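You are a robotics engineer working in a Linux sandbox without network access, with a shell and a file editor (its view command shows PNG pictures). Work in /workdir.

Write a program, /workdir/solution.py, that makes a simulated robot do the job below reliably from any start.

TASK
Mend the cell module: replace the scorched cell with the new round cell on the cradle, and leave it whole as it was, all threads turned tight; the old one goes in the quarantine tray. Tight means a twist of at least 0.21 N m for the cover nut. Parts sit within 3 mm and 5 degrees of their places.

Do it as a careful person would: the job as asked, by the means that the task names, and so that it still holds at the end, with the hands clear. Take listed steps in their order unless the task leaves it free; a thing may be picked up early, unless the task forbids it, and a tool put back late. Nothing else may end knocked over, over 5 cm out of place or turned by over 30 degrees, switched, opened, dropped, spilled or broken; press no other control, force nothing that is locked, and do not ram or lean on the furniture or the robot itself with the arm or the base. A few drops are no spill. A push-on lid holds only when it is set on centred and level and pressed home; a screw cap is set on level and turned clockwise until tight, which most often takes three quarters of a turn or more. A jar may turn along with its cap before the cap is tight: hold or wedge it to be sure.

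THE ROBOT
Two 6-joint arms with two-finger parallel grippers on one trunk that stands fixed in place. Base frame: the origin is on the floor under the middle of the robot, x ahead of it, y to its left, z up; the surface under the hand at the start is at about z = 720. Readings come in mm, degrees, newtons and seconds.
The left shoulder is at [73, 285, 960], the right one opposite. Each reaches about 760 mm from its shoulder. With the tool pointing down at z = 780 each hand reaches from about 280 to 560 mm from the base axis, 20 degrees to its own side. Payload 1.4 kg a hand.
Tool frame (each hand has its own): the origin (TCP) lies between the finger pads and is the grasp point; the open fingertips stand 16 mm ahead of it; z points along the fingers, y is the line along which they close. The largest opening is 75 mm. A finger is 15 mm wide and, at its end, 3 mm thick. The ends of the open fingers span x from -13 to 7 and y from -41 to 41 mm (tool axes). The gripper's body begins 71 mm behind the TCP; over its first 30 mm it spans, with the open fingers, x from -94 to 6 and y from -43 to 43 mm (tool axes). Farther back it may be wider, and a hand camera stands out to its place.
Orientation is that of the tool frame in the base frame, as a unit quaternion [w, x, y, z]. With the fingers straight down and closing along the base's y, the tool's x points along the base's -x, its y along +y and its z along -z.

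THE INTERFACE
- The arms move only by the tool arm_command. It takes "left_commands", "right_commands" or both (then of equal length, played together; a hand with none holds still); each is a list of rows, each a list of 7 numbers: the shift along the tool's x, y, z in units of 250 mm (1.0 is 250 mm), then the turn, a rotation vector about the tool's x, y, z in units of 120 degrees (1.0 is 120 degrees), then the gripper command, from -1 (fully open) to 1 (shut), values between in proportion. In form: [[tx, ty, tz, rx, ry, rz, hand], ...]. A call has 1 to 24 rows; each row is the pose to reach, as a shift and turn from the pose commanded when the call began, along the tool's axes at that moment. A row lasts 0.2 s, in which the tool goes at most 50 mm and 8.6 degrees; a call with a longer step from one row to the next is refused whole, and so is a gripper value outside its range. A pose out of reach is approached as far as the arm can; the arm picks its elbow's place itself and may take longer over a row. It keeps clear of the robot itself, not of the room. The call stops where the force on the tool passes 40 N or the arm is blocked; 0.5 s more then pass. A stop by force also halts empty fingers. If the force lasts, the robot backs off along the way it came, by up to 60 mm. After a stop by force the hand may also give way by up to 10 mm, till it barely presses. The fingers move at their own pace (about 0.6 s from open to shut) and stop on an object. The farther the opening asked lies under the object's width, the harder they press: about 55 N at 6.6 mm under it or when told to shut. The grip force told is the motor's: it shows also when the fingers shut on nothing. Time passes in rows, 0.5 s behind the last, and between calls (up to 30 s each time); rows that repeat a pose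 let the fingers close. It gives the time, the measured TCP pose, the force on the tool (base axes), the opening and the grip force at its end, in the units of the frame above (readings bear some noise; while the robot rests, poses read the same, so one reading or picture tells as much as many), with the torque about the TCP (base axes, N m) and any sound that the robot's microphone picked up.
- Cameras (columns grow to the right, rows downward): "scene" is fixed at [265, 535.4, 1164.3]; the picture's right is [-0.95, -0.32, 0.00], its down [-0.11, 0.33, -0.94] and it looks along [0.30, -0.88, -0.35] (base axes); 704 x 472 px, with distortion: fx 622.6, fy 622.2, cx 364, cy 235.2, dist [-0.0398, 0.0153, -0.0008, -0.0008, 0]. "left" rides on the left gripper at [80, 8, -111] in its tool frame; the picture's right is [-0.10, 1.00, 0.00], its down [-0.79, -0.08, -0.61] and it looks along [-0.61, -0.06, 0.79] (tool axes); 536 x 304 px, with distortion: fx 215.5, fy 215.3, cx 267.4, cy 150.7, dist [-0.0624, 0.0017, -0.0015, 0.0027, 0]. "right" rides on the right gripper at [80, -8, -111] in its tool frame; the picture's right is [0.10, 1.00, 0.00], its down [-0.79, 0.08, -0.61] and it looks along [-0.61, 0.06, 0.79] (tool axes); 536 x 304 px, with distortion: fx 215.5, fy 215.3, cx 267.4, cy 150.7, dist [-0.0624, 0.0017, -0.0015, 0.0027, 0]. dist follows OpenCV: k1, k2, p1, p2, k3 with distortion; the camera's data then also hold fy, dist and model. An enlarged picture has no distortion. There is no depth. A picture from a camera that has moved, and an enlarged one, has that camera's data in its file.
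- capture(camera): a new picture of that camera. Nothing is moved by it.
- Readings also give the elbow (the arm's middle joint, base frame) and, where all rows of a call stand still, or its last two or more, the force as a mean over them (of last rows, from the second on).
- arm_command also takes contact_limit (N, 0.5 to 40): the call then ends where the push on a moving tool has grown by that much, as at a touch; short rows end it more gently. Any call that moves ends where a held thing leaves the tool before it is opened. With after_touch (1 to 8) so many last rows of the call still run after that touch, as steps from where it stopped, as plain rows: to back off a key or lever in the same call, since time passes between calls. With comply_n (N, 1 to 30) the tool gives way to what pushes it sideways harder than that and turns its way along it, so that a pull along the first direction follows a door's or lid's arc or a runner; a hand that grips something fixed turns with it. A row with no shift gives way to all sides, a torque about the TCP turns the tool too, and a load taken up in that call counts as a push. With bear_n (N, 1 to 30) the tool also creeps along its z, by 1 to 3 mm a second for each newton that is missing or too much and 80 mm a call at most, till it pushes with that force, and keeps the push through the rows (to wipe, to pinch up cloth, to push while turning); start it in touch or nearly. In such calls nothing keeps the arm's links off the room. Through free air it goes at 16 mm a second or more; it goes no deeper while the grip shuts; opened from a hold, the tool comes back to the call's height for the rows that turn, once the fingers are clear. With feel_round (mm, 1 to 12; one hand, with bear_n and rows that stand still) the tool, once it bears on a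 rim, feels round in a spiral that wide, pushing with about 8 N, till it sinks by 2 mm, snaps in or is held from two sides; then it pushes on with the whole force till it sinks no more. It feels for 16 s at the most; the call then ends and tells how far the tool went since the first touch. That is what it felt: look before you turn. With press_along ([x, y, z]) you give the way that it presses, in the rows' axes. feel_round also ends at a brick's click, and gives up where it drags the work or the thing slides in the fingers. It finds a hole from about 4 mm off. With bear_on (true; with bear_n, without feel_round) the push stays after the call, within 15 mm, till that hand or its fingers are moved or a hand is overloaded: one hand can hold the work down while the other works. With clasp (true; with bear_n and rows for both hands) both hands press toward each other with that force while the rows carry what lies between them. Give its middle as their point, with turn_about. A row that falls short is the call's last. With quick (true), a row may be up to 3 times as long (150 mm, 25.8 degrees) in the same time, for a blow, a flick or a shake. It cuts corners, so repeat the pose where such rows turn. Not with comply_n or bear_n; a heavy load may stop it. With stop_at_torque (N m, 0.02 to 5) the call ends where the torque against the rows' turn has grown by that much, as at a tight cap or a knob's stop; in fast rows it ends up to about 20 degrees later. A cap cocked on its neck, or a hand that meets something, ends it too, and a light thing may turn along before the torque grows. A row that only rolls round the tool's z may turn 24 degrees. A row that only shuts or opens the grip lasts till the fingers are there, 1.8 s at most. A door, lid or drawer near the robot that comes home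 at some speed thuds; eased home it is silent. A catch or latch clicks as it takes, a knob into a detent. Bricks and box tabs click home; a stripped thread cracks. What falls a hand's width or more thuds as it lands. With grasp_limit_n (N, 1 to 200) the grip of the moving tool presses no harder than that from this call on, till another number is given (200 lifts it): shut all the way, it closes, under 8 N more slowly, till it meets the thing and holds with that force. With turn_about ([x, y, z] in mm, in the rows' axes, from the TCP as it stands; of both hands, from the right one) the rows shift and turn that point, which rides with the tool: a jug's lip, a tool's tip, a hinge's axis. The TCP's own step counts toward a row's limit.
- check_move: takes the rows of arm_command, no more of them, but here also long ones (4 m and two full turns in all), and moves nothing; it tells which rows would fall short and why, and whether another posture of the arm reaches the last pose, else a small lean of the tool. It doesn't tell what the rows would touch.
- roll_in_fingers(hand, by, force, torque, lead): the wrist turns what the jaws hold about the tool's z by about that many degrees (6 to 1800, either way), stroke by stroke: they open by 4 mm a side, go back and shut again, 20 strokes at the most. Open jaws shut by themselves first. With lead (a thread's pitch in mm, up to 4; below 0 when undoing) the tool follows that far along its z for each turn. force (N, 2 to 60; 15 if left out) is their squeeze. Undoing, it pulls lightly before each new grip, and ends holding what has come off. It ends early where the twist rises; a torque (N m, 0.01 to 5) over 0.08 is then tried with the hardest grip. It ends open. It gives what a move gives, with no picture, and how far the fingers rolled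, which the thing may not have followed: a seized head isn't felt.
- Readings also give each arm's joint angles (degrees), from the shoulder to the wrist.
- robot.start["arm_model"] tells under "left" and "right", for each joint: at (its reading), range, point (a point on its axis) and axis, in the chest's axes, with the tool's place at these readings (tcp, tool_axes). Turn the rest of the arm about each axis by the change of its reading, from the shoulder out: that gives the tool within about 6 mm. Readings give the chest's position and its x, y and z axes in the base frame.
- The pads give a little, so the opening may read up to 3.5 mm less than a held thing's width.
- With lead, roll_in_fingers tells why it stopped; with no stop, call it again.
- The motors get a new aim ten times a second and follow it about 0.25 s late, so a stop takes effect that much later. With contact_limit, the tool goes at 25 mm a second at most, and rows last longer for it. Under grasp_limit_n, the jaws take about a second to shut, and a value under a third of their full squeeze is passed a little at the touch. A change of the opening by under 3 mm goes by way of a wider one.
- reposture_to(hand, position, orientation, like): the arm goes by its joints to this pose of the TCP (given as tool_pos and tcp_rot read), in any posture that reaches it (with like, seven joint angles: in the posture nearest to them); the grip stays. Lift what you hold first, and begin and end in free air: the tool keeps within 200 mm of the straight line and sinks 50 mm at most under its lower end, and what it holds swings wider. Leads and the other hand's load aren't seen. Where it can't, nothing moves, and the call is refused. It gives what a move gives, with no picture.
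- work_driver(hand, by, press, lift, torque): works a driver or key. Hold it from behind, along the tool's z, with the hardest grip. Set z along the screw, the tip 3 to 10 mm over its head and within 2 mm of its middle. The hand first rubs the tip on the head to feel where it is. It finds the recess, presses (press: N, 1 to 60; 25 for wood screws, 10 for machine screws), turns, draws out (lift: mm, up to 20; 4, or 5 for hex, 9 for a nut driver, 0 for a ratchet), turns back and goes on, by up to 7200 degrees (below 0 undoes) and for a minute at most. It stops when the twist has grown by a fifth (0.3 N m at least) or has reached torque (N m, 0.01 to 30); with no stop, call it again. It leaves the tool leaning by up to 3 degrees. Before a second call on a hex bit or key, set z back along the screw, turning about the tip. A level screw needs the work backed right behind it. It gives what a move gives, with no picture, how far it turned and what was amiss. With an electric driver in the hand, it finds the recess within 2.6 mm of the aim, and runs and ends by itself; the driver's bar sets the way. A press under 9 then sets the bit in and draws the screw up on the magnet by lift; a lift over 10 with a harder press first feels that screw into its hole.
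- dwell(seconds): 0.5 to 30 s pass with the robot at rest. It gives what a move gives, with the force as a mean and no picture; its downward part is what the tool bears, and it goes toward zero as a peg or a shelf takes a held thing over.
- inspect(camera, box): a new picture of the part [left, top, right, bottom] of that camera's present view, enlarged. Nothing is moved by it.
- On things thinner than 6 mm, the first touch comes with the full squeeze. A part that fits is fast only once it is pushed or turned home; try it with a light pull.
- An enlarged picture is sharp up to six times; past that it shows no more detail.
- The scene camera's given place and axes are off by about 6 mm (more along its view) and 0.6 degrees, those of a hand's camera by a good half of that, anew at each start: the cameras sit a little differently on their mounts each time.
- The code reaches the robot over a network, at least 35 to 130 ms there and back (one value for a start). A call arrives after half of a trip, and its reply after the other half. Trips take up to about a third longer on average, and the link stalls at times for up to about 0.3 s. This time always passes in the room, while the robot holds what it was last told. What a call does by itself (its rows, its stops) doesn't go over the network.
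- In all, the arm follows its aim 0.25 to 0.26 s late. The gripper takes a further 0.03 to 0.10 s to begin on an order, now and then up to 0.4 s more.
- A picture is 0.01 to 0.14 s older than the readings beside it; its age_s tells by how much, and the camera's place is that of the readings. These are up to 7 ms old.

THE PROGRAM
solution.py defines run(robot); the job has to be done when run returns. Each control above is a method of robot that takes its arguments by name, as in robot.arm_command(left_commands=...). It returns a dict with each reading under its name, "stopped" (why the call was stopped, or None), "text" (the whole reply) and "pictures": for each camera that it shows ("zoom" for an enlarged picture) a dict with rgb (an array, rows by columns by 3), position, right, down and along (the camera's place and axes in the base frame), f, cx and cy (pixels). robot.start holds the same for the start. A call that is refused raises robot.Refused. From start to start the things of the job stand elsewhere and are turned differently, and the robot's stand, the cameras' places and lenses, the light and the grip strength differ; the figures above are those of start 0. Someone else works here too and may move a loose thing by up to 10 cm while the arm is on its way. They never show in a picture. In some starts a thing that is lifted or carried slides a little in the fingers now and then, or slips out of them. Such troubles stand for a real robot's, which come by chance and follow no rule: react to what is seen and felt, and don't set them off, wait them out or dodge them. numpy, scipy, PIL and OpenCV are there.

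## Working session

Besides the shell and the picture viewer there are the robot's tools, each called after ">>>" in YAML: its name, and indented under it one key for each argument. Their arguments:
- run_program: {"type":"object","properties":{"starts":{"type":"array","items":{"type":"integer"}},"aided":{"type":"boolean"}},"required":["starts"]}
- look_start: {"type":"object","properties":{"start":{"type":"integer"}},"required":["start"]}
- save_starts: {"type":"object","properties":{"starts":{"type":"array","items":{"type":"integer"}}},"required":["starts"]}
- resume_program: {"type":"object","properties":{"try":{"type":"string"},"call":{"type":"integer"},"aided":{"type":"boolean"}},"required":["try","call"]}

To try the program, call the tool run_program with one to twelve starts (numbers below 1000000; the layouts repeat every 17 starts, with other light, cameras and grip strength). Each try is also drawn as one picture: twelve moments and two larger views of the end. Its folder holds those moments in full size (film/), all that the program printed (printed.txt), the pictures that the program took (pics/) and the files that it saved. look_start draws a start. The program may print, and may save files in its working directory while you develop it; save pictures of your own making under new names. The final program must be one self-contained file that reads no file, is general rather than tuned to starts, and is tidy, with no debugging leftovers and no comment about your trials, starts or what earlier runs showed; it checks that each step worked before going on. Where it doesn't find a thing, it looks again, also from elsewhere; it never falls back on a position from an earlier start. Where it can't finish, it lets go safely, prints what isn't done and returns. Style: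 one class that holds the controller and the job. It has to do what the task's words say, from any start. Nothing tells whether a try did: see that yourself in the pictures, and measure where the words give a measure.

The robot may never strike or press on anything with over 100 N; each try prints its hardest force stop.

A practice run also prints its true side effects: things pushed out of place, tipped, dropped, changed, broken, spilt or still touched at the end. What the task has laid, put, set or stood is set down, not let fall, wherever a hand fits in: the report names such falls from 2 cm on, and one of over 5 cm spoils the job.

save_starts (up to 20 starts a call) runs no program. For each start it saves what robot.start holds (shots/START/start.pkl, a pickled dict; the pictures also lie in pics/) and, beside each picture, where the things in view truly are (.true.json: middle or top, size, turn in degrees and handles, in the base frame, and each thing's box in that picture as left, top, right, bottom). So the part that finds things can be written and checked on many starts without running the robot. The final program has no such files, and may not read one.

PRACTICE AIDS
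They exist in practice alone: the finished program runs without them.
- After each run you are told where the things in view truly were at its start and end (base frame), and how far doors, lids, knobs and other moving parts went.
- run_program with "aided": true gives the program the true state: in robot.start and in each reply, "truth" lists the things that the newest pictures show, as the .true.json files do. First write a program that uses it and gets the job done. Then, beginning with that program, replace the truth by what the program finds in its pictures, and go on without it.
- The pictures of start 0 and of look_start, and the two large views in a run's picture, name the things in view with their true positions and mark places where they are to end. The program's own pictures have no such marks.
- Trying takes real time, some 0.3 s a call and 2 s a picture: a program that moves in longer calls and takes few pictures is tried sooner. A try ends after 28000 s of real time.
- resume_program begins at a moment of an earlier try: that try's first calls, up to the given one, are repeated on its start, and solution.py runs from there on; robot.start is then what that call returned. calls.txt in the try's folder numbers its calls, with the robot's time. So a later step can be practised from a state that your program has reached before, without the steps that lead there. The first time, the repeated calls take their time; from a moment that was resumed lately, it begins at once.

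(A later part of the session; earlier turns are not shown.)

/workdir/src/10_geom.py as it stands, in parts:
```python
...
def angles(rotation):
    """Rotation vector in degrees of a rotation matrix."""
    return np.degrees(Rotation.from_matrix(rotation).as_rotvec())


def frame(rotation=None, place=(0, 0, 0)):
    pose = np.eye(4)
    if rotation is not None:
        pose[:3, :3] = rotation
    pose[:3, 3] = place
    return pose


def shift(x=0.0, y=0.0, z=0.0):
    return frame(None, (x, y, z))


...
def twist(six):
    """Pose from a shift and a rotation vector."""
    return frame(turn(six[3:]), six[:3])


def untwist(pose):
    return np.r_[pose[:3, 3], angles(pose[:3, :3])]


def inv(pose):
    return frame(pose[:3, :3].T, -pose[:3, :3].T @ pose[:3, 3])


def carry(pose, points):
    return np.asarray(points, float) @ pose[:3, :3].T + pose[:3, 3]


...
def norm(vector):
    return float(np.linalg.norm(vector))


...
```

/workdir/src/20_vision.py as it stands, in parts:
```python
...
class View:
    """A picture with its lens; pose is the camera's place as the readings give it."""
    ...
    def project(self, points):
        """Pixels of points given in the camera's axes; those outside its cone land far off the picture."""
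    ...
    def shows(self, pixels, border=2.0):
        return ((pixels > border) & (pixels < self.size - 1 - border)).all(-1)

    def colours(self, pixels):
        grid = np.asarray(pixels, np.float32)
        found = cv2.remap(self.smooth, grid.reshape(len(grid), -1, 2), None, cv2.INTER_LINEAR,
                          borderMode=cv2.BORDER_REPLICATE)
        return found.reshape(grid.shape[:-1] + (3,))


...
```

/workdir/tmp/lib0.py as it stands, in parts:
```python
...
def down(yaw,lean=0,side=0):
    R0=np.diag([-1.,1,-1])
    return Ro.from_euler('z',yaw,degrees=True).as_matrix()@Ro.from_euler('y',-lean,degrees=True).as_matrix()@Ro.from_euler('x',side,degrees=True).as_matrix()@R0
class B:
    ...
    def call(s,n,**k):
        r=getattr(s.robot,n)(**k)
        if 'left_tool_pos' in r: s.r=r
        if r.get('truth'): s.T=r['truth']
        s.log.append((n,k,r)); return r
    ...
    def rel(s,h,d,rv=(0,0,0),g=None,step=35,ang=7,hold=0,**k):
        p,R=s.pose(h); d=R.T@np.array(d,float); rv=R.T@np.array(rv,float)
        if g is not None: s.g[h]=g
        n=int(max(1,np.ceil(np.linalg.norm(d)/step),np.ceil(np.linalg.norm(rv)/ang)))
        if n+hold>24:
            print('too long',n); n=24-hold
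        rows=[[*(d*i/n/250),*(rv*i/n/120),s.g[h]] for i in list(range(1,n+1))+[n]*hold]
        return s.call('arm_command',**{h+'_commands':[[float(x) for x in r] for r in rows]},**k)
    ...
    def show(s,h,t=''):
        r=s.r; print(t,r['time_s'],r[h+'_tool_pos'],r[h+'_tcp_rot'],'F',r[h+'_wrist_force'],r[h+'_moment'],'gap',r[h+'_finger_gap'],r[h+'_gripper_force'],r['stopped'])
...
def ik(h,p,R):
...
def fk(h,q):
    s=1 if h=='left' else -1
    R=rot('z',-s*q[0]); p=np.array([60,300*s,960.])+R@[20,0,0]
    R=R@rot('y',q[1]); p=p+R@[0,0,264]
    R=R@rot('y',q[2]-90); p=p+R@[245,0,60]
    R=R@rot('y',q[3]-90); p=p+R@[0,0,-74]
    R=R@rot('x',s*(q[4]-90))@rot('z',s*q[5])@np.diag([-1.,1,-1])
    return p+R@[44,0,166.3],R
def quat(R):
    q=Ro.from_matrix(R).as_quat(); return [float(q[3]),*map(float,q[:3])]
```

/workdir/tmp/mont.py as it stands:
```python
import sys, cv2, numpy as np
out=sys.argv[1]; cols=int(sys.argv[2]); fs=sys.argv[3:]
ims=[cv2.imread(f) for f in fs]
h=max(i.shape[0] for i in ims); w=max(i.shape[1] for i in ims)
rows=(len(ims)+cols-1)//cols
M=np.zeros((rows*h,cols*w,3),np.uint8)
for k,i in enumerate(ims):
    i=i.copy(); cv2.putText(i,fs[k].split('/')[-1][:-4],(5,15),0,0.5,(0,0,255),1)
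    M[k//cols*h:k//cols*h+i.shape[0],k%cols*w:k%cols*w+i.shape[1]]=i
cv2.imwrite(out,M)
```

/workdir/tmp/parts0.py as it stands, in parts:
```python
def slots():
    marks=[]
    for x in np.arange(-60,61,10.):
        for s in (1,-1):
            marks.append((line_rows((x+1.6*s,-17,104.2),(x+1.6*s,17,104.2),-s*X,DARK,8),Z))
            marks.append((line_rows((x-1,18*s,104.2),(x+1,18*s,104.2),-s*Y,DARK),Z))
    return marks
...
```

View /workdir/tmp/m.png

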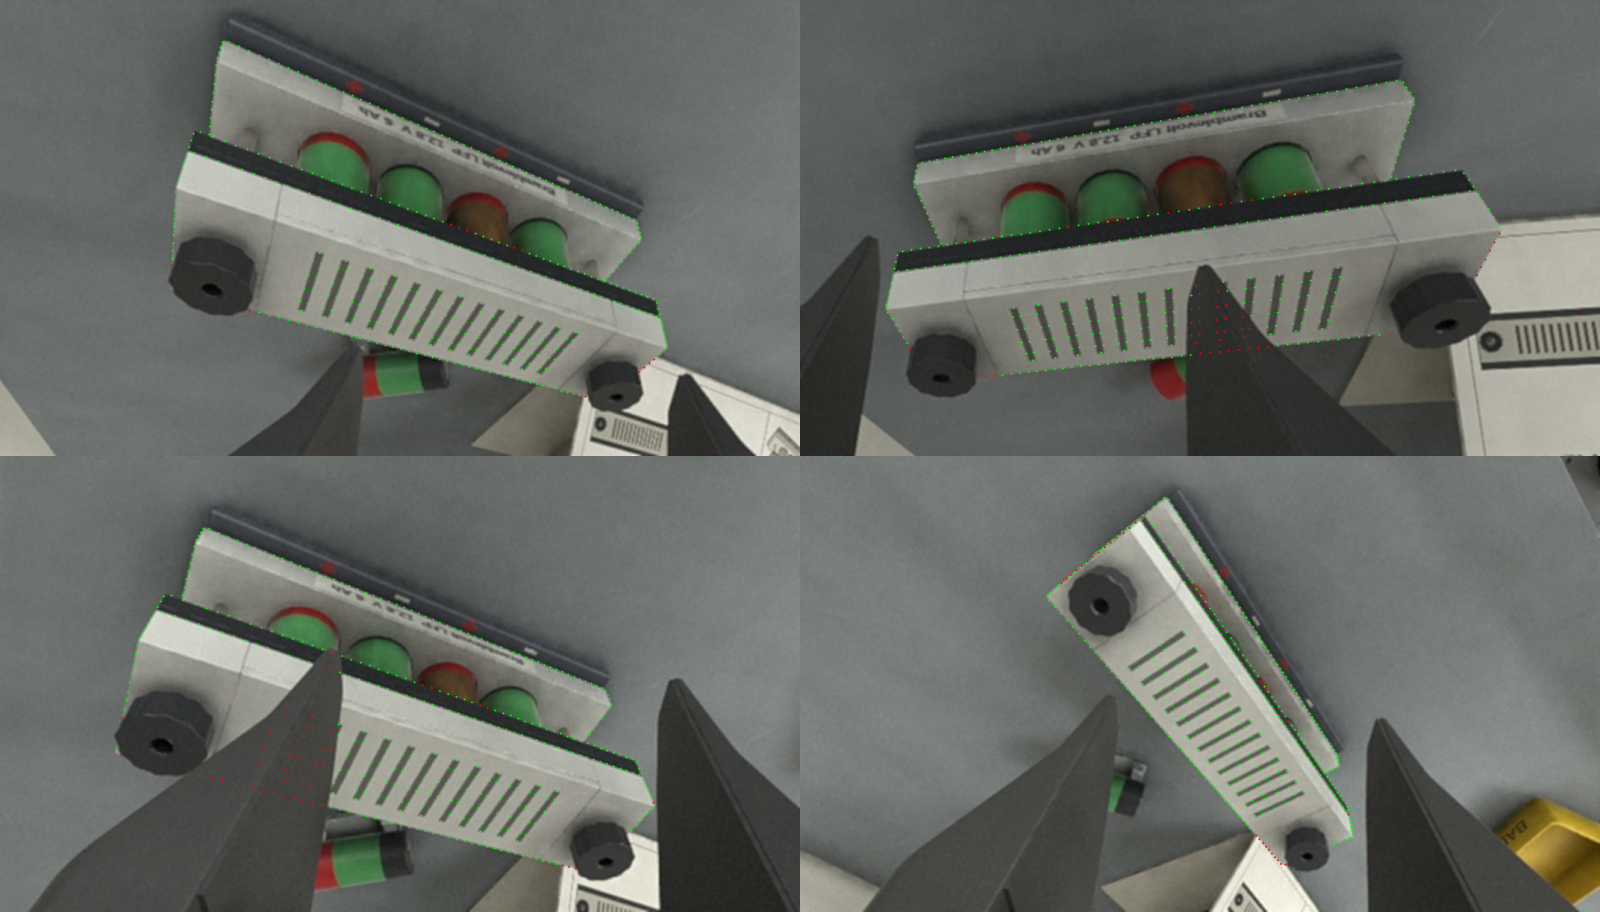

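```bash
cd /workdir; cat > tmp/b.py <<'E'
for f in ['src/10_geom.py','tmp/lib0.py']: exec(open(f).read())
import sys
np.set_printoptions(precision=2,suppress=True,linewidth=170)
D=[d for d in pickle.load(open(sys.argv[1],'rb')) if d['sg']!=9 and norm(d['C'][:3,3]-d['Cr'][:3,3])<float(sys.argv[2])]
def F(h,q): p,R=fk(h,q); return frame(R,p)
def grav(h,q):
    # lumped masses: elbow, wrist, hand
    def U(q):
        s=np.radians(q); ze=264*np.cos(s[1]); zw=ze+L2*np.cos(s[1]+s[2]-np.radians(BB)); T=F(h,q)
        return 9.81e-3*(1.5*ze+1.0*zw+1.0*carry(T,[-44,0,-130])[2])
    return np.array([(U(q+.01*e)-U(q))/np.radians(.01) for e in np.eye(6)])
for h in('right','left'):
  E=[d for d in D if d['h']==h]
  if len(E)<5: continue
  for d in E:
    r=d['r']; qq=list(r[h+'_tcp_rot']); d['T']=frame(Ro.from_quat(qq[1:]+qq[:1]).as_matrix(),r[h+'_tool_pos']); d['q']=np.delete(r[h+'_joint angles'],2); d['g']=grav(h,d['q']); d['lag']=np.clip((d['qc']-d['q'])/[.5,1.3,1,.6,.7,.6],-1,1)
  print('mount spread',np.std([untwist(inv(d['T'])@d['Cr']) for d in E],0),'fk',np.std([untwist(inv(d['T'])@F(h,d['q'])) for d in E],0),np.mean([untwist(inv(d['T'])@F(h,d['q'])) for d in E],0))
  mount=inv(E[0]['T'])@E[0]['Cr']
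  def res(x,use):
    o=[]
    for d in E:
        dq=x[:6]+use[0]*x[6:12]*d['g']+use[1]*x[12:18]*d['lag']
        C=F(h,d['q']+dq)@inv(F(h,d['q']))@d['Cr']@twist(x[18:24])
        M=d['M']@twist([x[24],x[25],x[26],0,0,x[27]])
        e=untwist(inv(M@shift(z=100))@C@d['P']@shift(z=100)); o.append(e)
    return np.array(o)
  sig=np.r_[[2]*6,[.5]*6,[.3]*6,[3]*3,[.4]*3,.4,.4,.1,.3]
  for use in((0,0),(1,0),(0,1),(1,1)):
    s=least_squares(lambda x:np.r_[(res(x,use)/[.4,.4,.4,.1,.1,.1]).ravel(),x/sig],np.zeros(28),loss='soft_l1')
    x=s.x; print(h,use,'rms',res(x,use).std(0),'\n  off',x[:6],'grav',x[6:12],'lag',x[12:18],'\n  mount',x[18:24],x[24:])
  print(res(x,use)); print(np.mean([d['g'] for d in E],0))
E
python3 tmp/b.py tmp/cal2.pkl 12
```

```text
mount spread [0.22 0.34 0.2  0.06 0.05 0.05] fk [0.26 0.22 0.23 0.07 0.06 0.06] [-0.08 -0.01 -0.11  0.01  0.01  0.01]
right (0, 0) rms [0.89 0.35 0.45 0.1  0.11 0.16] 
  off [ 0.41 -0.71  1.16 -1.08  0.49 -1.95] grav [-0. -0. -0. -0.  0.  0.] lag [ 0. -0. -0. -0.  0. -0.] 
  mount [ 0.42  3.06  5.66  0.35 -0.07 -0.16] [-0.01  1.81 -0.    0.1 ]
right (1, 0) rms [0.94 0.37 0.3  0.08 0.11 0.16] 
  off [ 0.46 -1.73  1.91 -0.74  0.58 -1.92] grav [-0.   -0.07  0.14 -0.79 -0.98  0.  ] lag [-0. -0. -0. -0. -0. -0.] 
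  mount [ 0.2   1.16  7.62  0.25 -0.01 -0.09] [ 0.    0.34 -0.    0.11]
right (0, 1) rms [0.37 0.28 0.29 0.09 0.06 0.07] 
  off [ 0.4  -0.6   1.09 -1.09  0.46 -1.84] grav [ 0.  0.  0. -0.  0. -0.] lag [-0.25 -0.07 -0.03 -0.02 -0.11 -0.09] 
  mount [ 0.38  3.37  5.46  0.33 -0.08 -0.18] [-0.03  2.17  0.    0.01]
right (1, 1) rms [0.4  0.25 0.19 0.08 0.07 0.06] 
  off [ 0.45 -1.52  1.21 -0.84  0.53 -1.82] grav [-0.   -0.06 -0.   -0.54 -1.05  0.  ] lag [-0.24 -0.07 -0.03 -0.03 -0.11 -0.09] 
  mount [ 0.24  1.89  7.01  0.25 -0.05 -0.14] [-0.02  0.7   0.    0.03]
[[-1.02 -0.07 -0.01  0.03 -0.07  0.08]
 [ 0.1  -0.32  0.1  -0.   -0.07 -0.02]
 [ 0.1   0.28 -0.03  0.01 -0.   -0.1 ]
 [-0.08  0.17 -0.07  0.06 -0.03 -0.03]
 [ 0.41 -0.2   0.22 -0.03 -0.07 -0.09]
 [-0.1   0.05  0.34 -0.06 -0.03 -0.01]
 [-0.41  0.08  0.08 -0.04  0.03  0.04]
 [-0.62  0.04 -0.05 -0.02  0.01  0.07]
 [ 0.65 -0.12 -0.2   0.08  0.11  0.06]
 [-0.08 -0.   -0.23  0.06 -0.03  0.05]
 [-0.02 -0.05  0.02  0.01 -0.08 -0.02]
 [ 0.34  0.33  0.14  0.01 -0.06 -0.04]
 [-0.05  0.36  0.29 -0.15 -0.18 -0.1 ]
 [ 0.52  0.31 -0.28 -0.14  0.1  -0.  ]
 [-0.1  -0.68 -0.14 -0.21  0.08  0.11]
 [-0.18  0.1  -0.31 -0.01  0.05  0.05]
 [ 0.15 -0.07  0.24  0.04 -0.03 -0.03]]
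[-0.   -8.63 -5.02 -0.16 -0.01  0.  ]
```

```bash
cd /workdir
cat > tmp/c.py <<'E'
for f in ['src/10_geom.py','tmp/lib0.py']: exec(open(f).read())
np.set_printoptions(precision=3,suppress=True,linewidth=170)
h='right'
def F(q): p,R=fk(h,q); return frame(R,p)
def tq(r):
    q=np.delete(r[h+'_joint angles'],2); T=F(q)
    J=np.array([np.r_[(F(q+.01*e)[:3,3]-T[:3,3])/1000,np.radians(angles(F(q+.01*e)[:3,:3]@T[:3,:3].T))]/np.radians(.01) for e in np.eye(6)])
    return q,J@np.r_[r[h+'_wrist_force'],r[h+'_moment']]
L=pickle.load(open('runs/005_start2/log.pkl','rb')); A=[]
for n,k,r in L:
    if n=='reposture_to':
        o=k['orientation']; C=frame(Ro.from_quat(o[1:]+o[:1]).as_matrix(),k['position']); continue
    if n=='arm_command':
        w=k['right_commands'][-1]; C=C@twist(np.r_[np.array(w[:3])*250,np.array(w[3:6])*120])
    q,t=tq(r); A.append(np.r_[ik(h,C[:3,3],C[:3,:3])-q,t])
A=np.array(A)
for j in range(6):
    p=np.polyfit(A[:,6+j],A[:,j],1); print(j,p,'kp',-57.3/p[0],np.std(np.polyval(p,A[:,6+j])-A[:,j]))
print(L[5][2]['text'])
E
python3 tmp/c.py
```

```text
0 [-0.729 -0.03 ] kp 78.60579403851 0.19577173628400693
1 [ 1.07  -0.412] kp -53.55881746010625 0.455445992968734
2 [-0.354 -0.096] kp 161.90667400846243 0.2900380987739061
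3 [ 0.316 -0.045] kp -181.31806745375096 0.4247354677113142
4 [3.105 0.035] kp -18.452676778971707 0.6146684361719821
5 [ 0.761 -0.031] kp -75.33366916593043 0.6876021410007591
time_s: 9.7
left_tool_pos: [268.4, -28.0, 976.9]
left_tcp_rot: [-0.002, 0.009, 1.0, -0.007]
left_wrist_force: [0.2, -0.2, 0.2]
left_mean force: [0.32, 0.1, -0.18]
left_moment: [-0.01, 0.01, 0.01]
left_finger_gap: 75.0
left_gripper_force: 0.0
left_joint angles: [52.2, 32.7, 0.0, 63.2, 83.7, 89.4, 51.3]
left_elbow: [160.0, 170.9, 1182.1]
right_tool_pos: [476.8, -292.6, 898.5]
right_tcp_rot: [0.078, -0.002, 0.997, -0.007]
right_wrist_force: [-10.2, -1.4, -2.9]
right_mean force: [-9.29, -1.31, -1.8]
right_moment: [0.09, -0.09, 0.03]
right_finger_gap: 75.0
right_gripper_force: 0.0
right_joint angles: [1.3, 35.5, 0.0, 75.6, 60.0, 91.0, 1.0]
right_elbow: [232.9, -296.1, 1174.9]
right joints allow a turn about the tool's z of: [120.0, -120.0]
chest position: [0.2, 0.0, 960.0]
chest axes: [[1.0, 0.0, 0.0], [0.0, 1.0, 0.0], [0.0, 0.0, 1.0]]
```

```bash
cd /workdir; cat >> tmp/c.py <<'E'
def tq2(r):
    q=np.delete(r[h+'_joint angles'],2); T=F(q)
    def W(q):
        a=np.radians(q); rr=20+264*np.sin(a[1])+L2*np.sin(a[1]+a[2]-np.radians(BB)); return np.array([rr*np.cos(a[0]),rr*np.sin(a[0]),264*np.cos(a[1])+L2*np.cos(a[1]+a[2]-np.radians(BB))])
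    J=np.array([np.r_[(W(q+.01*e)-W(q))/1000,np.radians(angles(F(q+.01*e)[:3,:3]@T[:3,:3].T))]/np.radians(.01) for e in np.eye(6)])
    return J@np.r_[r.get(h+'_mean force',r[h+'_wrist_force']),r[h+'_moment']]
B_=np.array([tq2(r) for n,k,r in L if n!='reposture_to'])
for j in range(6):
    p=np.polyfit(B_[:,j],A[:,j],1); print(j,p,'kp',-57.3/p[0],np.std(np.polyval(p,B_[:,j])-A[:,j]))
print(np.c_[A[:,:6],B_][:28:2])
E
python3 tmp/c.py | tail -20
```

```text
0 [-0.972 -0.015] kp 58.9560016715059 0.19077235197820652
1 [-1.083  0.029] kp 52.900778629993425 0.21476226585540015
2 [-1.41   0.017] kp 40.63816887788175 0.2885749024736775
3 [-9.472  0.016] kp 6.049211402553295 0.3857694142676413
4 [-9.651 -0.006] kp 5.937010612964613 0.4269600236658267
5 [-9.233 -0.011] kp 6.2061734909423505 0.3307342609928541
[[-0.3    0.194 -0.748 -0.645  0.     0.7    0.272 -0.332  0.669  0.08   0.019 -0.074]
 [ 0.2    0.894 -0.948  0.155  0.6    0.5    0.02  -0.77   0.826 -0.    -0.054 -0.082]
 [ 0.3    1.094 -1.148  0.555  0.6    0.6   -0.435 -1.068  0.659 -0.092 -0.092 -0.014]
 [ 0.5    0.994 -0.948  0.455  0.8    0.5   -0.346 -1.098  0.808 -0.071 -0.053 -0.102]
 [ 0.1    0.894 -0.648  0.155  0.5    0.2   -0.192 -0.973  0.749 -0.032 -0.055 -0.042]
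 [-0.4    0.094  0.152 -0.645 -0.2   -0.6    0.415 -0.289  0.101  0.082  0.061  0.019]
 [-0.5   -0.706  0.752 -0.545 -0.8   -0.7    0.541  0.477 -0.496  0.072  0.088  0.055]
 [-0.5   -1.406  1.152 -1.045 -0.8   -0.8    0.473  1.061 -0.587  0.041  0.089  0.057]
 [-0.5   -1.406  0.552 -0.245 -0.7   -0.6    0.386  1.605 -0.466  0.08   0.078  0.098]
 [-0.5   -1.506  0.952 -0.645 -0.8   -0.6    0.116  1.263 -0.588  0.078  0.102  0.104]
 [-0.5   -1.606  0.852 -0.845 -0.7   -0.7    0.536  1.48  -0.369  0.077  0.096  0.065]
 [-0.1   -1.306  0.752 -0.745 -0.2   -0.1    0.114  1.119 -0.372  0.048  0.055  0.011]
 [ 0.4   -0.606  0.052  0.055  0.5    0.6   -0.227  0.277  0.255 -0.037 -0.103 -0.052]
 [ 0.5    0.194 -0.748  0.555  0.6    0.4   -0.303 -0.157  0.514 -0.058 -0.089 -0.086]]
```

```bash
cd /workdir
cat > tmp/e.py <<'E'
def run(robot):
    b=B(robot); h='right'; c=View(robot.start['pictures']['scene']); out=[]
    for yaw,g in ((-90+57,-1),(57,-1),(57,0)):
        P=np.array([380,-280,900.]); Q=down(yaw)
        b.call('reposture_to',hand=h,position=list(map(float,P)),orientation=quat(Q)); b.rel(h,[0,0,0],g=g,hold=6)
        for z,w in ((70,120),(10,60)):
            u=c.project(carry(inv(c.pose),P+[0,0,z]-Q[:,0]*10))
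            r=b.call('inspect',camera='scene',box=[int(max(0,u[0]-w*1.4)),int(max(0,u[1]-w)),int(u[0]+w*1.4),int(u[1]+w)]); out.append((b.r,r['pictures']['zoom']))
    b.call('reposture_to',hand=h,position=[380.,-300,900],orientation=quat(down(-20,-10)))
    for g in (-1,-.5,0,.5,1):
        b.rel(h,[0,0,0],g=g,hold=6); r=b.call('inspect',camera=h,box=[178,95,358,197]); out.append((b.r,r['pictures']['zoom'])); b.show(h)
    r=b.call('inspect',camera=h,box=[0,0,536,304]); print(r['text'],r['pictures']['zoom']['f'])
    pickle.dump(out,open('hand.pkl','wb'))
E
cat src/10_geom.py src/20_vision.py tmp/lib0.py tmp/e.py > solution.py
```

```text
(no output)
```

>>> run_program:
  starts: [5]

```text
start 5: the program ran to its end; ended at 22 s after 24 calls; force stops 0; side effects: none; picture: runs/008_start5/film.png
truly, at the start (base frame, mm): module base middle [491.0, -27.0, 776.0], turned -94.0 degrees; round cell middle [495.0, 30.0, 765.0], turned -94.0 degrees; round cell middle [490.0, -45.0, 765.0], turned -94.0 degrees; round cell middle [487.0, -83.0, 765.0], turned -94.0 degrees; round cell middle [393.0, -298.0, 741.0], turned -5.0 degrees; cell comb middle [491.0, -26.0, 798.0], turned -94.0 degrees; module cover middle [491.0, -26.0, 814.0], turned -94.0 degrees; cover nut middle [498.0, 67.0, 833.0], turned -94.0 degrees; cover nut middle [485.0, -120.0, 833.0], turned -94.0 degrees; scorched cell middle [492.0, -8.0, 765.0], turned -94.0 degrees; bin top [475.0, 205.0, 724.0], turned -90.0 degrees; cradle middle [393.0, -298.0, 726.0], turned -95.0 degrees; quarantine tray middle [475.0, 205.0, 737.0], turned -90.0 degrees; leaflet middle [708.0, -162.0, 853.0], turned -94.0 degrees
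truly, at the end (base frame, mm): module base middle [491.0, -27.0, 776.0], turned -94.0 degrees; round cell middle [495.0, 30.0, 765.0], turned -94.0 degrees; round cell middle [490.0, -45.0, 765.0], turned -94.0 degrees; round cell middle [487.0, -83.0, 765.0], turned -94.0 degrees; round cell middle [393.0, -298.0, 741.0], turned -5.0 degrees; cell comb middle [491.0, -26.0, 798.0], turned -94.0 degrees; module cover middle [491.0, -26.0, 814.0], turned -94.0 degrees; cover nut middle [498.0, 67.0, 833.0], turned -94.0 degrees; cover nut middle [485.0, -120.0, 833.0], turned -94.0 degrees; scorched cell middle [492.0, -8.0, 765.0], turned -94.0 degrees; bin top [475.0, 205.0, 724.0], turned -90.0 degrees; cradle middle [393.0, -298.0, 726.0], turned -95.0 degrees; quarantine tray middle [475.0, 205.0, 737.0], turned -90.0 degrees; leaflet middle [708.0, -162.0, 853.0], turned -94.0 degrees
 12.7 [377.8, -302.2, 901.1] [-0.08, 0.168, 0.983, 0.01] F [-8.6, 0.0, -1.7] [-0.06, -0.04, 0.12] gap 75.1 0.0 None
 14.9 [378.7, -302.2, 901.3] [-0.08, 0.168, 0.983, 0.011] F [-7.3, 0.0, -0.7] [-0.09, -0.09, 0.0] gap 55.9 0.0 None
 17.1 [378.7, -301.7, 901.5] [-0.081, 0.167, 0.983, 0.011] F [-9.1, 0.4, -1.6] [-0.06, -0.08, 0.09] gap 38.1 0.1 None
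 19.3 [378.9, -302.1, 901.5] [-0.081, 0.168, 0.982, 0.011] F [-2.9, -0.4, 0.2] [-0.09, -0.02, 0.03] gap 18.9 0.1 None
 21.5 [378.7, -301.6, 901.5] [-0.081, 0.167, 0.983, 0.01] F [-6.5, 0.5, -1.1] [-0.02, -0.09, 0.08] gap 0.0 44.2 None
0.82 times; it has an f, cx and cy of its own 176.5
```

```bash
cd /workdir; cat > tmp/c.py <<'E'
for f in ['src/10_geom.py','src/20_vision.py','tmp/lib0.py']: exec(open(f).read())
import glob
D=pickle.load(open(sorted(glob.glob('runs/*/hand.pkl'))[-1],'rb')); h='right'
def rect(k,f,ur,vr,s):
    r,pic=D[k]; v=View(pic); T=frame(*fk(h,np.delete(r[h+'_joint angles'],2))[::-1])
    u,w=np.meshgrid(np.arange(ur[0],ur[1],1/s),np.arange(vr[0],vr[1],1/s))
    o=np.clip(v.colours(v.project(carry(inv(v.pose)@T,f(u,w))))*2.0,0,255).astype('u1')[:,:,::-1].copy()
    for x in range(-200,200,20): cv2.line(o,(int((x-ur[0])*s),0),(int((x-ur[0])*s),9999),(0,0,255),1); cv2.putText(o,str(x),(int((x-ur[0])*s)+2,12),0,.35,(0,255,255))
    for y in range(-300,100,20): cv2.line(o,(0,int((y-vr[0])*s)),(9999,int((y-vr[0])*s)),(0,0,255),1); cv2.putText(o,str(y),(2,int((y-vr[0])*s)-2),0,.35,(0,255,255))
    return o
a=rect(0,lambda u,w:np.stack([u,0*u,w],-1),(-130,130),(-200,40),3)
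b=rect(2,lambda u,w:np.stack([0*u,u,w],-1),(-100,100),(-200,40),3)
cv2.imwrite('tmp/m.png',np.hstack([a,b]))
E
python3 tmp/c.py; d=$(ls -d runs/* | tail -1); python3 tmp/mont.py tmp/m2.png 3 $(ls $d/pics/*zoom.png | tail -6)
```

```text
(no output)
```

View /workdir/tmp/m.png

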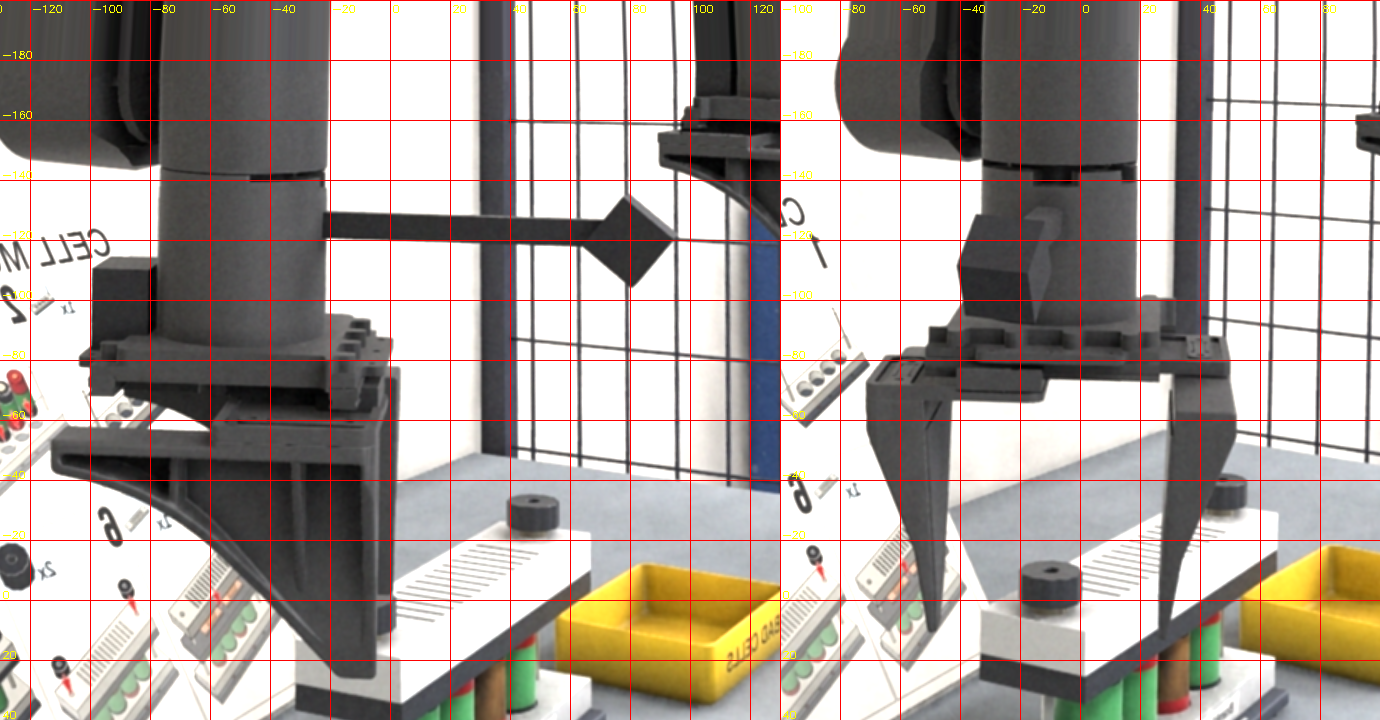

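View /workdir/tmp/m2.png

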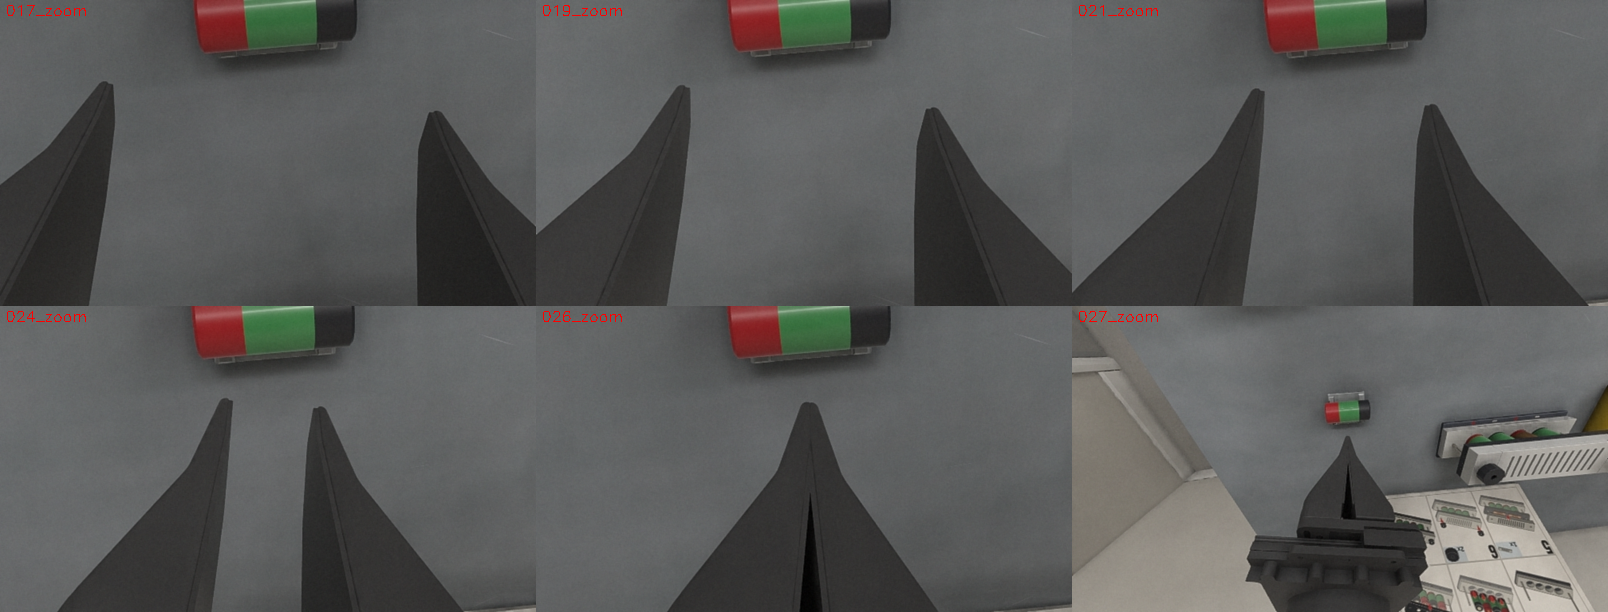

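```bash
cd /workdir
cat > tmp/e.py <<'E'
def run(robot):
    out=[]
    for h in('left','right'):
        out.append((h,{k:v for k,v in robot.start.items() if k!='pictures'},robot.inspect(camera=h,box=[150,95,386,228])['pictures']['zoom']))
    pickle.dump(out,open('tips.pkl','wb'))
E
cat src/10_geom.py src/20_vision.py tmp/lib0.py tmp/e.py > solution.py
```

```text
(no output)
```

>>> run_program:
  starts: [0,1,3,4,6,7]

```text
start 0: the program ran to its end; ended at 0 s after 2 calls; force stops 0; side effects: none; picture: runs/009_start0/film.png
truly, at the start (base frame, mm): module base middle [480.0, -216.0, 776.0], turned -123.0 degrees; round cell middle [511.0, -168.0, 765.0], turned -123.0 degrees; round cell middle [470.0, -231.0, 765.0], turned -123.0 degrees; round cell middle [450.0, -263.0, 765.0], turned -123.0 degrees; round cell middle [631.0, -333.0, 741.0], turned 16.0 degrees; cell comb middle [480.0, -216.0, 798.0], turned -123.0 degrees; module cover middle [480.0, -216.0, 814.0], turned -123.0 degrees; cover nut middle [531.0, -137.0, 833.0], turned -123.0 degrees; cover nut middle [429.0, -295.0, 833.0], turned -123.0 degrees; scorched cell middle [490.0, -200.0, 765.0], turned -123.0 degrees; bin top [590.0, -23.0, 724.0], turned -162.0 degrees; quarantine tray middle [590.0, -23.0, 737.0], turned -162.0 degrees; cradle middle [631.0, -333.0, 726.0], turned -74.0 degrees
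truly, at the end (base frame, mm): module base middle [480.0, -216.0, 776.0], turned -123.0 degrees; round cell middle [511.0, -168.0, 765.0], turned -123.0 degrees; round cell middle [470.0, -231.0, 765.0], turned -123.0 degrees; round cell middle [450.0, -263.0, 765.0], turned -123.0 degrees; round cell middle [631.0, -333.0, 741.0], turned 16.0 degrees; cell comb middle [480.0, -216.0, 798.0], turned -123.0 degrees; module cover middle [480.0, -216.0, 814.0], turned -123.0 degrees; cover nut middle [531.0, -137.0, 833.0], turned -123.0 degrees; cover nut middle [429.0, -295.0, 833.0], turned -123.0 degrees; scorched cell middle [490.0, -200.0, 765.0], turned -123.0 degrees; bin top [590.0, -23.0, 724.0], turned -162.0 degrees; quarantine tray middle [590.0, -23.0, 737.0], turned -162.0 degrees; cradle middle [631.0, -333.0, 726.0], turned -74.0 degrees

start 1: the program ran to its end; ended at 0 s after 2 calls; force stops 0; side effects: none; picture: runs/009_start1/film.png
truly, at the start (base frame, mm): module base middle [529.0, -126.0, 776.0], turned -72.0 degrees; round cell middle [511.0, -72.0, 765.0], turned -72.0 degrees; round cell middle [535.0, -143.0, 765.0], turned -72.0 degrees; round cell middle [546.0, -179.0, 765.0], turned -72.0 degrees; round cell middle [410.0, -393.0, 741.0], turned 17.0 degrees; cell comb middle [529.0, -126.0, 798.0], turned -72.0 degrees; module cover middle [529.0, -126.0, 814.0], turned -72.0 degrees; cover nut middle [500.0, -36.0, 833.0], turned -72.0 degrees; cover nut middle [558.0, -215.0, 833.0], turned -72.0 degrees; scorched cell middle [523.0, -108.0, 765.0], turned -72.0 degrees; bin top [452.0, 100.0, 724.0], turned -32.0 degrees; quarantine tray middle [452.0, 100.0, 737.0], turned -32.0 degrees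; cradle middle [410.0, -393.0, 726.0], turned -73.0 degrees
truly, at the end (base frame, mm): module base middle [529.0, -126.0, 776.0], turned -72.0 degrees; round cell middle [511.0, -72.0, 765.0], turned -72.0 degrees; round cell middle [535.0, -143.0, 765.0], turned -72.0 degrees; round cell middle [546.0, -179.0, 765.0], turned -72.0 degrees; round cell middle [410.0, -393.0, 741.0], turned 17.0 degrees; cell comb middle [529.0, -126.0, 798.0], turned -72.0 degrees; module cover middle [529.0, -126.0, 814.0], turned -72.0 degrees; cover nut middle [500.0, -36.0, 833.0], turned -72.0 degrees; cover nut middle [558.0, -215.0, 833.0], turned -72.0 degrees; scorched cell middle [523.0, -108.0, 765.0], turned -72.0 degrees; bin top [452.0, 100.0, 724.0], turned -32.0 degrees; quarantine tray middle [452.0, 100.0, 737.0], turned -32.0 degrees; cradle middle [410.0, -393.0, 726.0], turned -73.0 degrees

start 3: the program ran to its end; ended at 0 s after 2 calls; force stops 0; side effects: none; picture: runs/009_start3/film.png
truly, at the start (base frame, mm): module base middle [493.0, -118.0, 776.0], turned -108.0 degrees; round cell middle [511.0, -64.0, 765.0], turned -108.0 degrees; round cell middle [488.0, -136.0, 765.0], turned -108.0 degrees; round cell middle [476.0, -171.0, 765.0], turned -108.0 degrees; round cell middle [461.0, -465.0, 741.0], turned 21.0 degrees; cell comb middle [493.0, -118.0, 798.0], turned -108.0 degrees; module cover middle [493.0, -118.0, 814.0], turned -108.0 degrees; cover nut middle [522.0, -28.0, 833.0], turned -108.0 degrees; cover nut middle [465.0, -207.0, 833.0], turned -108.0 degrees; scorched cell middle [499.0, -100.0, 765.0], turned -108.0 degrees; bin top [525.0, 155.0, 724.0], turned -90.0 degrees; cradle middle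 [461.0, -465.0, 726.0], turned -69.0 degrees; quarantine tray middle [525.0, 155.0, 737.0], turned -90.0 degrees
truly, at the end (base frame, mm): module base middle [493.0, -118.0, 776.0], turned -108.0 degrees; round cell middle [511.0, -64.0, 765.0], turned -108.0 degrees; round cell middle [488.0, -136.0, 765.0], turned -108.0 degrees; round cell middle [476.0, -171.0, 765.0], turned -108.0 degrees; round cell middle [461.0, -465.0, 741.0], turned 21.0 degrees; cell comb middle [493.0, -118.0, 798.0], turned -108.0 degrees; module cover middle [493.0, -118.0, 814.0], turned -108.0 degrees; cover nut middle [522.0, -28.0, 833.0], turned -108.0 degrees; cover nut middle [465.0, -207.0, 833.0], turned -108.0 degrees; scorched cell middle [499.0, -100.0, 765.0], turned -108.0 degrees; bin top [525.0, 155.0, 724.0], turned -90.0 degrees; cradle middle [461.0, -465.0, 726.0], turned -69.0 degrees; quarantine tray middle [525.0, 155.0, 737.0], turned -90.0 degrees

start 4: the program ran to its end; ended at 0 s after 2 calls; force stops 0; side effects: none; picture: runs/009_start4/film.png
truly, at the start (base frame, mm): module base middle [495.0, -180.0, 776.0], turned -110.0 degrees; round cell middle [514.0, -127.0, 765.0], turned -110.0 degrees; round cell middle [489.0, -198.0, 765.0], turned -110.0 degrees; round cell middle [476.0, -233.0, 765.0], turned -110.0 degrees; round cell middle [492.0, -407.0, 741.0], turned 2.0 degrees; cell comb middle [495.0, -180.0, 798.0], turned -110.0 degrees; module cover middle [495.0, -180.0, 814.0], turned -110.0 degrees; cover nut middle [527.0, -92.0, 833.0], turned -110.0 degrees; cover nut middle [463.0, -268.0, 833.0], turned -110.0 degrees; scorched cell middle [501.0, -162.0, 765.0], turned -110.0 degrees;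 bin top [525.0, 205.0, 724.0], turned -90.0 degrees; cradle middle [492.0, -407.0, 726.0], turned -88.0 degrees; quarantine tray middle [525.0, 205.0, 737.0], turned -90.0 degrees
truly, at the end (base frame, mm): module base middle [495.0, -180.0, 776.0], turned -110.0 degrees; round cell middle [514.0, -127.0, 765.0], turned -110.0 degrees; round cell middle [489.0, -198.0, 765.0], turned -110.0 degrees; round cell middle [476.0, -233.0, 765.0], turned -110.0 degrees; round cell middle [492.0, -407.0, 741.0], turned 2.0 degrees; cell comb middle [495.0, -180.0, 798.0], turned -110.0 degrees; module cover middle [495.0, -180.0, 814.0], turned -110.0 degrees; cover nut middle [527.0, -92.0, 833.0], turned -110.0 degrees; cover nut middle [463.0, -268.0, 833.0], turned -110.0 degrees; scorched cell middle [501.0, -162.0, 765.0], turned -110.0 degrees; bin top [525.0, 205.0, 724.0], turned -90.0 degrees; cradle middle [492.0, -407.0, 726.0], turned -88.0 degrees; quarantine tray middle [525.0, 205.0, 737.0], turned -90.0 degrees

start 6: the program ran to its end; ended at 0 s after 2 calls; force stops 0; side effects: none; picture: runs/009_start6/film.png
truly, at the start (base frame, mm): module base middle [553.0, 195.0, 776.0], turned -99.0 degrees; round cell middle [562.0, 250.0, 765.0], turned -99.0 degrees; round cell middle [551.0, 176.0, 765.0], turned -99.0 degrees; round cell middle [545.0, 139.0, 765.0], turned -99.0 degrees; round cell middle [674.0, -140.0, 741.0], turned 0.0 degrees; cell comb middle [553.0, 195.0, 798.0], turned -99.0 degrees; module cover middle [553.0, 195.0, 814.0], turned -99.0 degrees; cover nut middle [568.0, 287.0, 833.0], turned -99.0 degrees; cover nut middle [539.0, 102.0, 833.0], turned -99.0 degrees; scorched cell middle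 [556.0, 213.0, 765.0], turned -99.0 degrees; bin top [675.0, 355.0, 724.0], turned -90.0 degrees
truly, at the end (base frame, mm): module base middle [553.0, 195.0, 776.0], turned -99.0 degrees; round cell middle [562.0, 250.0, 765.0], turned -99.0 degrees; round cell middle [551.0, 176.0, 765.0], turned -99.0 degrees; round cell middle [545.0, 139.0, 765.0], turned -99.0 degrees; round cell middle [674.0, -140.0, 741.0], turned 0.0 degrees; cell comb middle [553.0, 195.0, 798.0], turned -99.0 degrees; module cover middle [553.0, 195.0, 814.0], turned -99.0 degrees; cover nut middle [568.0, 287.0, 833.0], turned -99.0 degrees; cover nut middle [539.0, 102.0, 833.0], turned -99.0 degrees; scorched cell middle [556.0, 213.0, 765.0], turned -99.0 degrees; bin top [675.0, 355.0, 724.0], turned -90.0 degrees

start 7: the program ran to its end; ended at 0 s after 2 calls; force stops 0; side effects: none; picture: runs/009_start7/film.png
truly, at the start (base frame, mm): module base middle [551.0, 154.0, 776.0], turned -128.0 degrees; round cell middle [586.0, 199.0, 765.0], turned -128.0 degrees; round cell middle [540.0, 139.0, 765.0], turned -128.0 degrees; round cell middle [517.0, 110.0, 765.0], turned -128.0 degrees; round cell middle [664.0, -82.0, 741.0], turned -29.0 degrees; cell comb middle [551.0, 154.0, 798.0], turned -128.0 degrees; module cover middle [551.0, 154.0, 814.0], turned -128.0 degrees; cover nut middle [609.0, 228.0, 833.0], turned -128.0 degrees; cover nut middle [494.0, 80.0, 833.0], turned -128.0 degrees; scorched cell middle [563.0, 169.0, 765.0], turned -128.0 degrees; bin top [625.0, 355.0, 724.0], turned -90.0 degrees; quarantine tray middle [625.0, 355.0, 737.0], turned -90.0 degrees
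truly, at the end (base frame, mm): module base middle [551.0, 154.0, 776.0], turned -128.0 degrees; round cell middle [586.0, 199.0, 765.0], turned -128.0 degrees; round cell middle [540.0, 139.0, 765.0], turned -128.0 degrees; round cell middle [517.0, 110.0, 765.0], turned -128.0 degrees; round cell middle [664.0, -82.0, 741.0], turned -29.0 degrees; cell comb middle [551.0, 154.0, 798.0], turned -128.0 degrees; module cover middle [551.0, 154.0, 814.0], turned -128.0 degrees; cover nut middle [609.0, 228.0, 833.0], turned -128.0 degrees; cover nut middle [494.0, 80.0, 833.0], turned -128.0 degrees; scorched cell middle [563.0, 169.0, 765.0], turned -128.0 degrees; bin top [625.0, 355.0, 724.0], turned -90.0 degrees; quarantine tray middle [625.0, 355.0, 737.0], turned -90.0 degrees
```

```bash
cd /workdir; cat > tmp/c.py <<'E'
for f in ['src/10_geom.py','src/20_vision.py','tmp/lib0.py']: exec(open(f).read())
import glob
np.set_printoptions(precision=2,suppress=True,linewidth=170)
D=pickle.load(open('runs/008_start5/hand.pkl','rb'))[6:10]; h='right'
def tool(r,h): return frame(fk(h,np.delete(r[h+'_joint angles'],2))[1],r[h+'_tool_pos'])
Ms=[inv(tool(r,h))@View(p).pose for r,p in D]; M=Ms[0]; print(np.mean(Ms,0).round(4).tolist())
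us=np.arange(-.42,.42,.0005)
for psi in np.r_[np.arange(29.0,33,.25),np.arange(33,48,1.)]:
    d=np.array([-np.sin(np.radians(psi)),0,np.cos(np.radians(psi))]); E=[]
    for r,p in D:
        v=View(p); px=v.project((d+us[:,None]*Y)*100@M[:3,:3]); c=v.colours(px); g=c[:,2]
        th=(np.percentile(g,90)+78)/2*0.95
        m=(g<th)&v.shows(px); e=np.flatnonzero(np.diff(m*1)); E.append(us[e] if len(e)==4 else np.full(4,np.nan))
    E=np.array(E); gp=np.array([75,56.25,37.5,18.75])/2; o=[]
    for k,(a,b) in enumerate(((0,3),(1,2))):
        w=(E[:,b]-E[:,a])/2; ok=np.isfinite(w)
        if ok.sum()<3: continue
        s,t=np.polyfit(gp[ok],w[ok],1); rho=1/s; P=M[:3,3]+d*rho
        o+=[P[0],t*rho,P[2],M[1,3]+np.nanmean((E[:,a]+E[:,b])/2)*rho]
    if o: print(psi,np.array(o))
E
python3 tmp/c.py
```

```text
[[0.0965, -0.7865, -0.6101, 80.8168], [0.9953, 0.0761, 0.0593, -8.073], [-0.0002, -0.6129, 0.7901, -110.8266], [0.0, 0.0, 0.0, 1.0]]
31.5 [ 2.62  3.25 16.77  0.65  1.83  0.26 18.06  0.93]
31.75 [ 2.53  3.55 15.67  0.66  0.69  0.19 18.65  0.87]
32.0 [ 2.41  3.79 14.63  0.69  0.06  0.15 18.4   0.84]
32.25 [ 2.39  4.02 13.45  0.69 -0.8   0.19 18.52  0.84]
32.5 [ 2.5   4.19 12.1   0.69 -1.6   0.19 18.54  0.84]
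32.75 [ 2.45  4.44 11.    0.69 -2.44  0.19 18.6   0.83]
33.0 [ 2.55  4.62  9.68  0.66 -3.38  0.25 18.82  0.82]
34.0 [ 2.33  5.49  5.53  0.69 -6.61  0.23 18.77  0.81]
35.0 [ 2.28  6.28  1.33  0.69 -9.68  0.28 18.41  0.78]
36.0 [  2.42   6.97  -2.93   0.67 -11.46   0.22  16.17   0.75]
37.0 [  2.39   7.67  -6.76   0.65 -13.42   0.23  14.23   0.71]
38.0 [  2.14   8.72 -10.14   0.66 -15.19   0.22  12.05   0.72]
39.0 [  2.4   10.14 -14.     0.64 -17.32   0.25  10.36   0.72]
40.0 [  2.29  11.63 -17.25   0.66 -19.21   0.26   8.38   0.72]
41.0 [  2.08  13.1  -20.25   0.66 -20.86   0.22   6.13   0.67]
```

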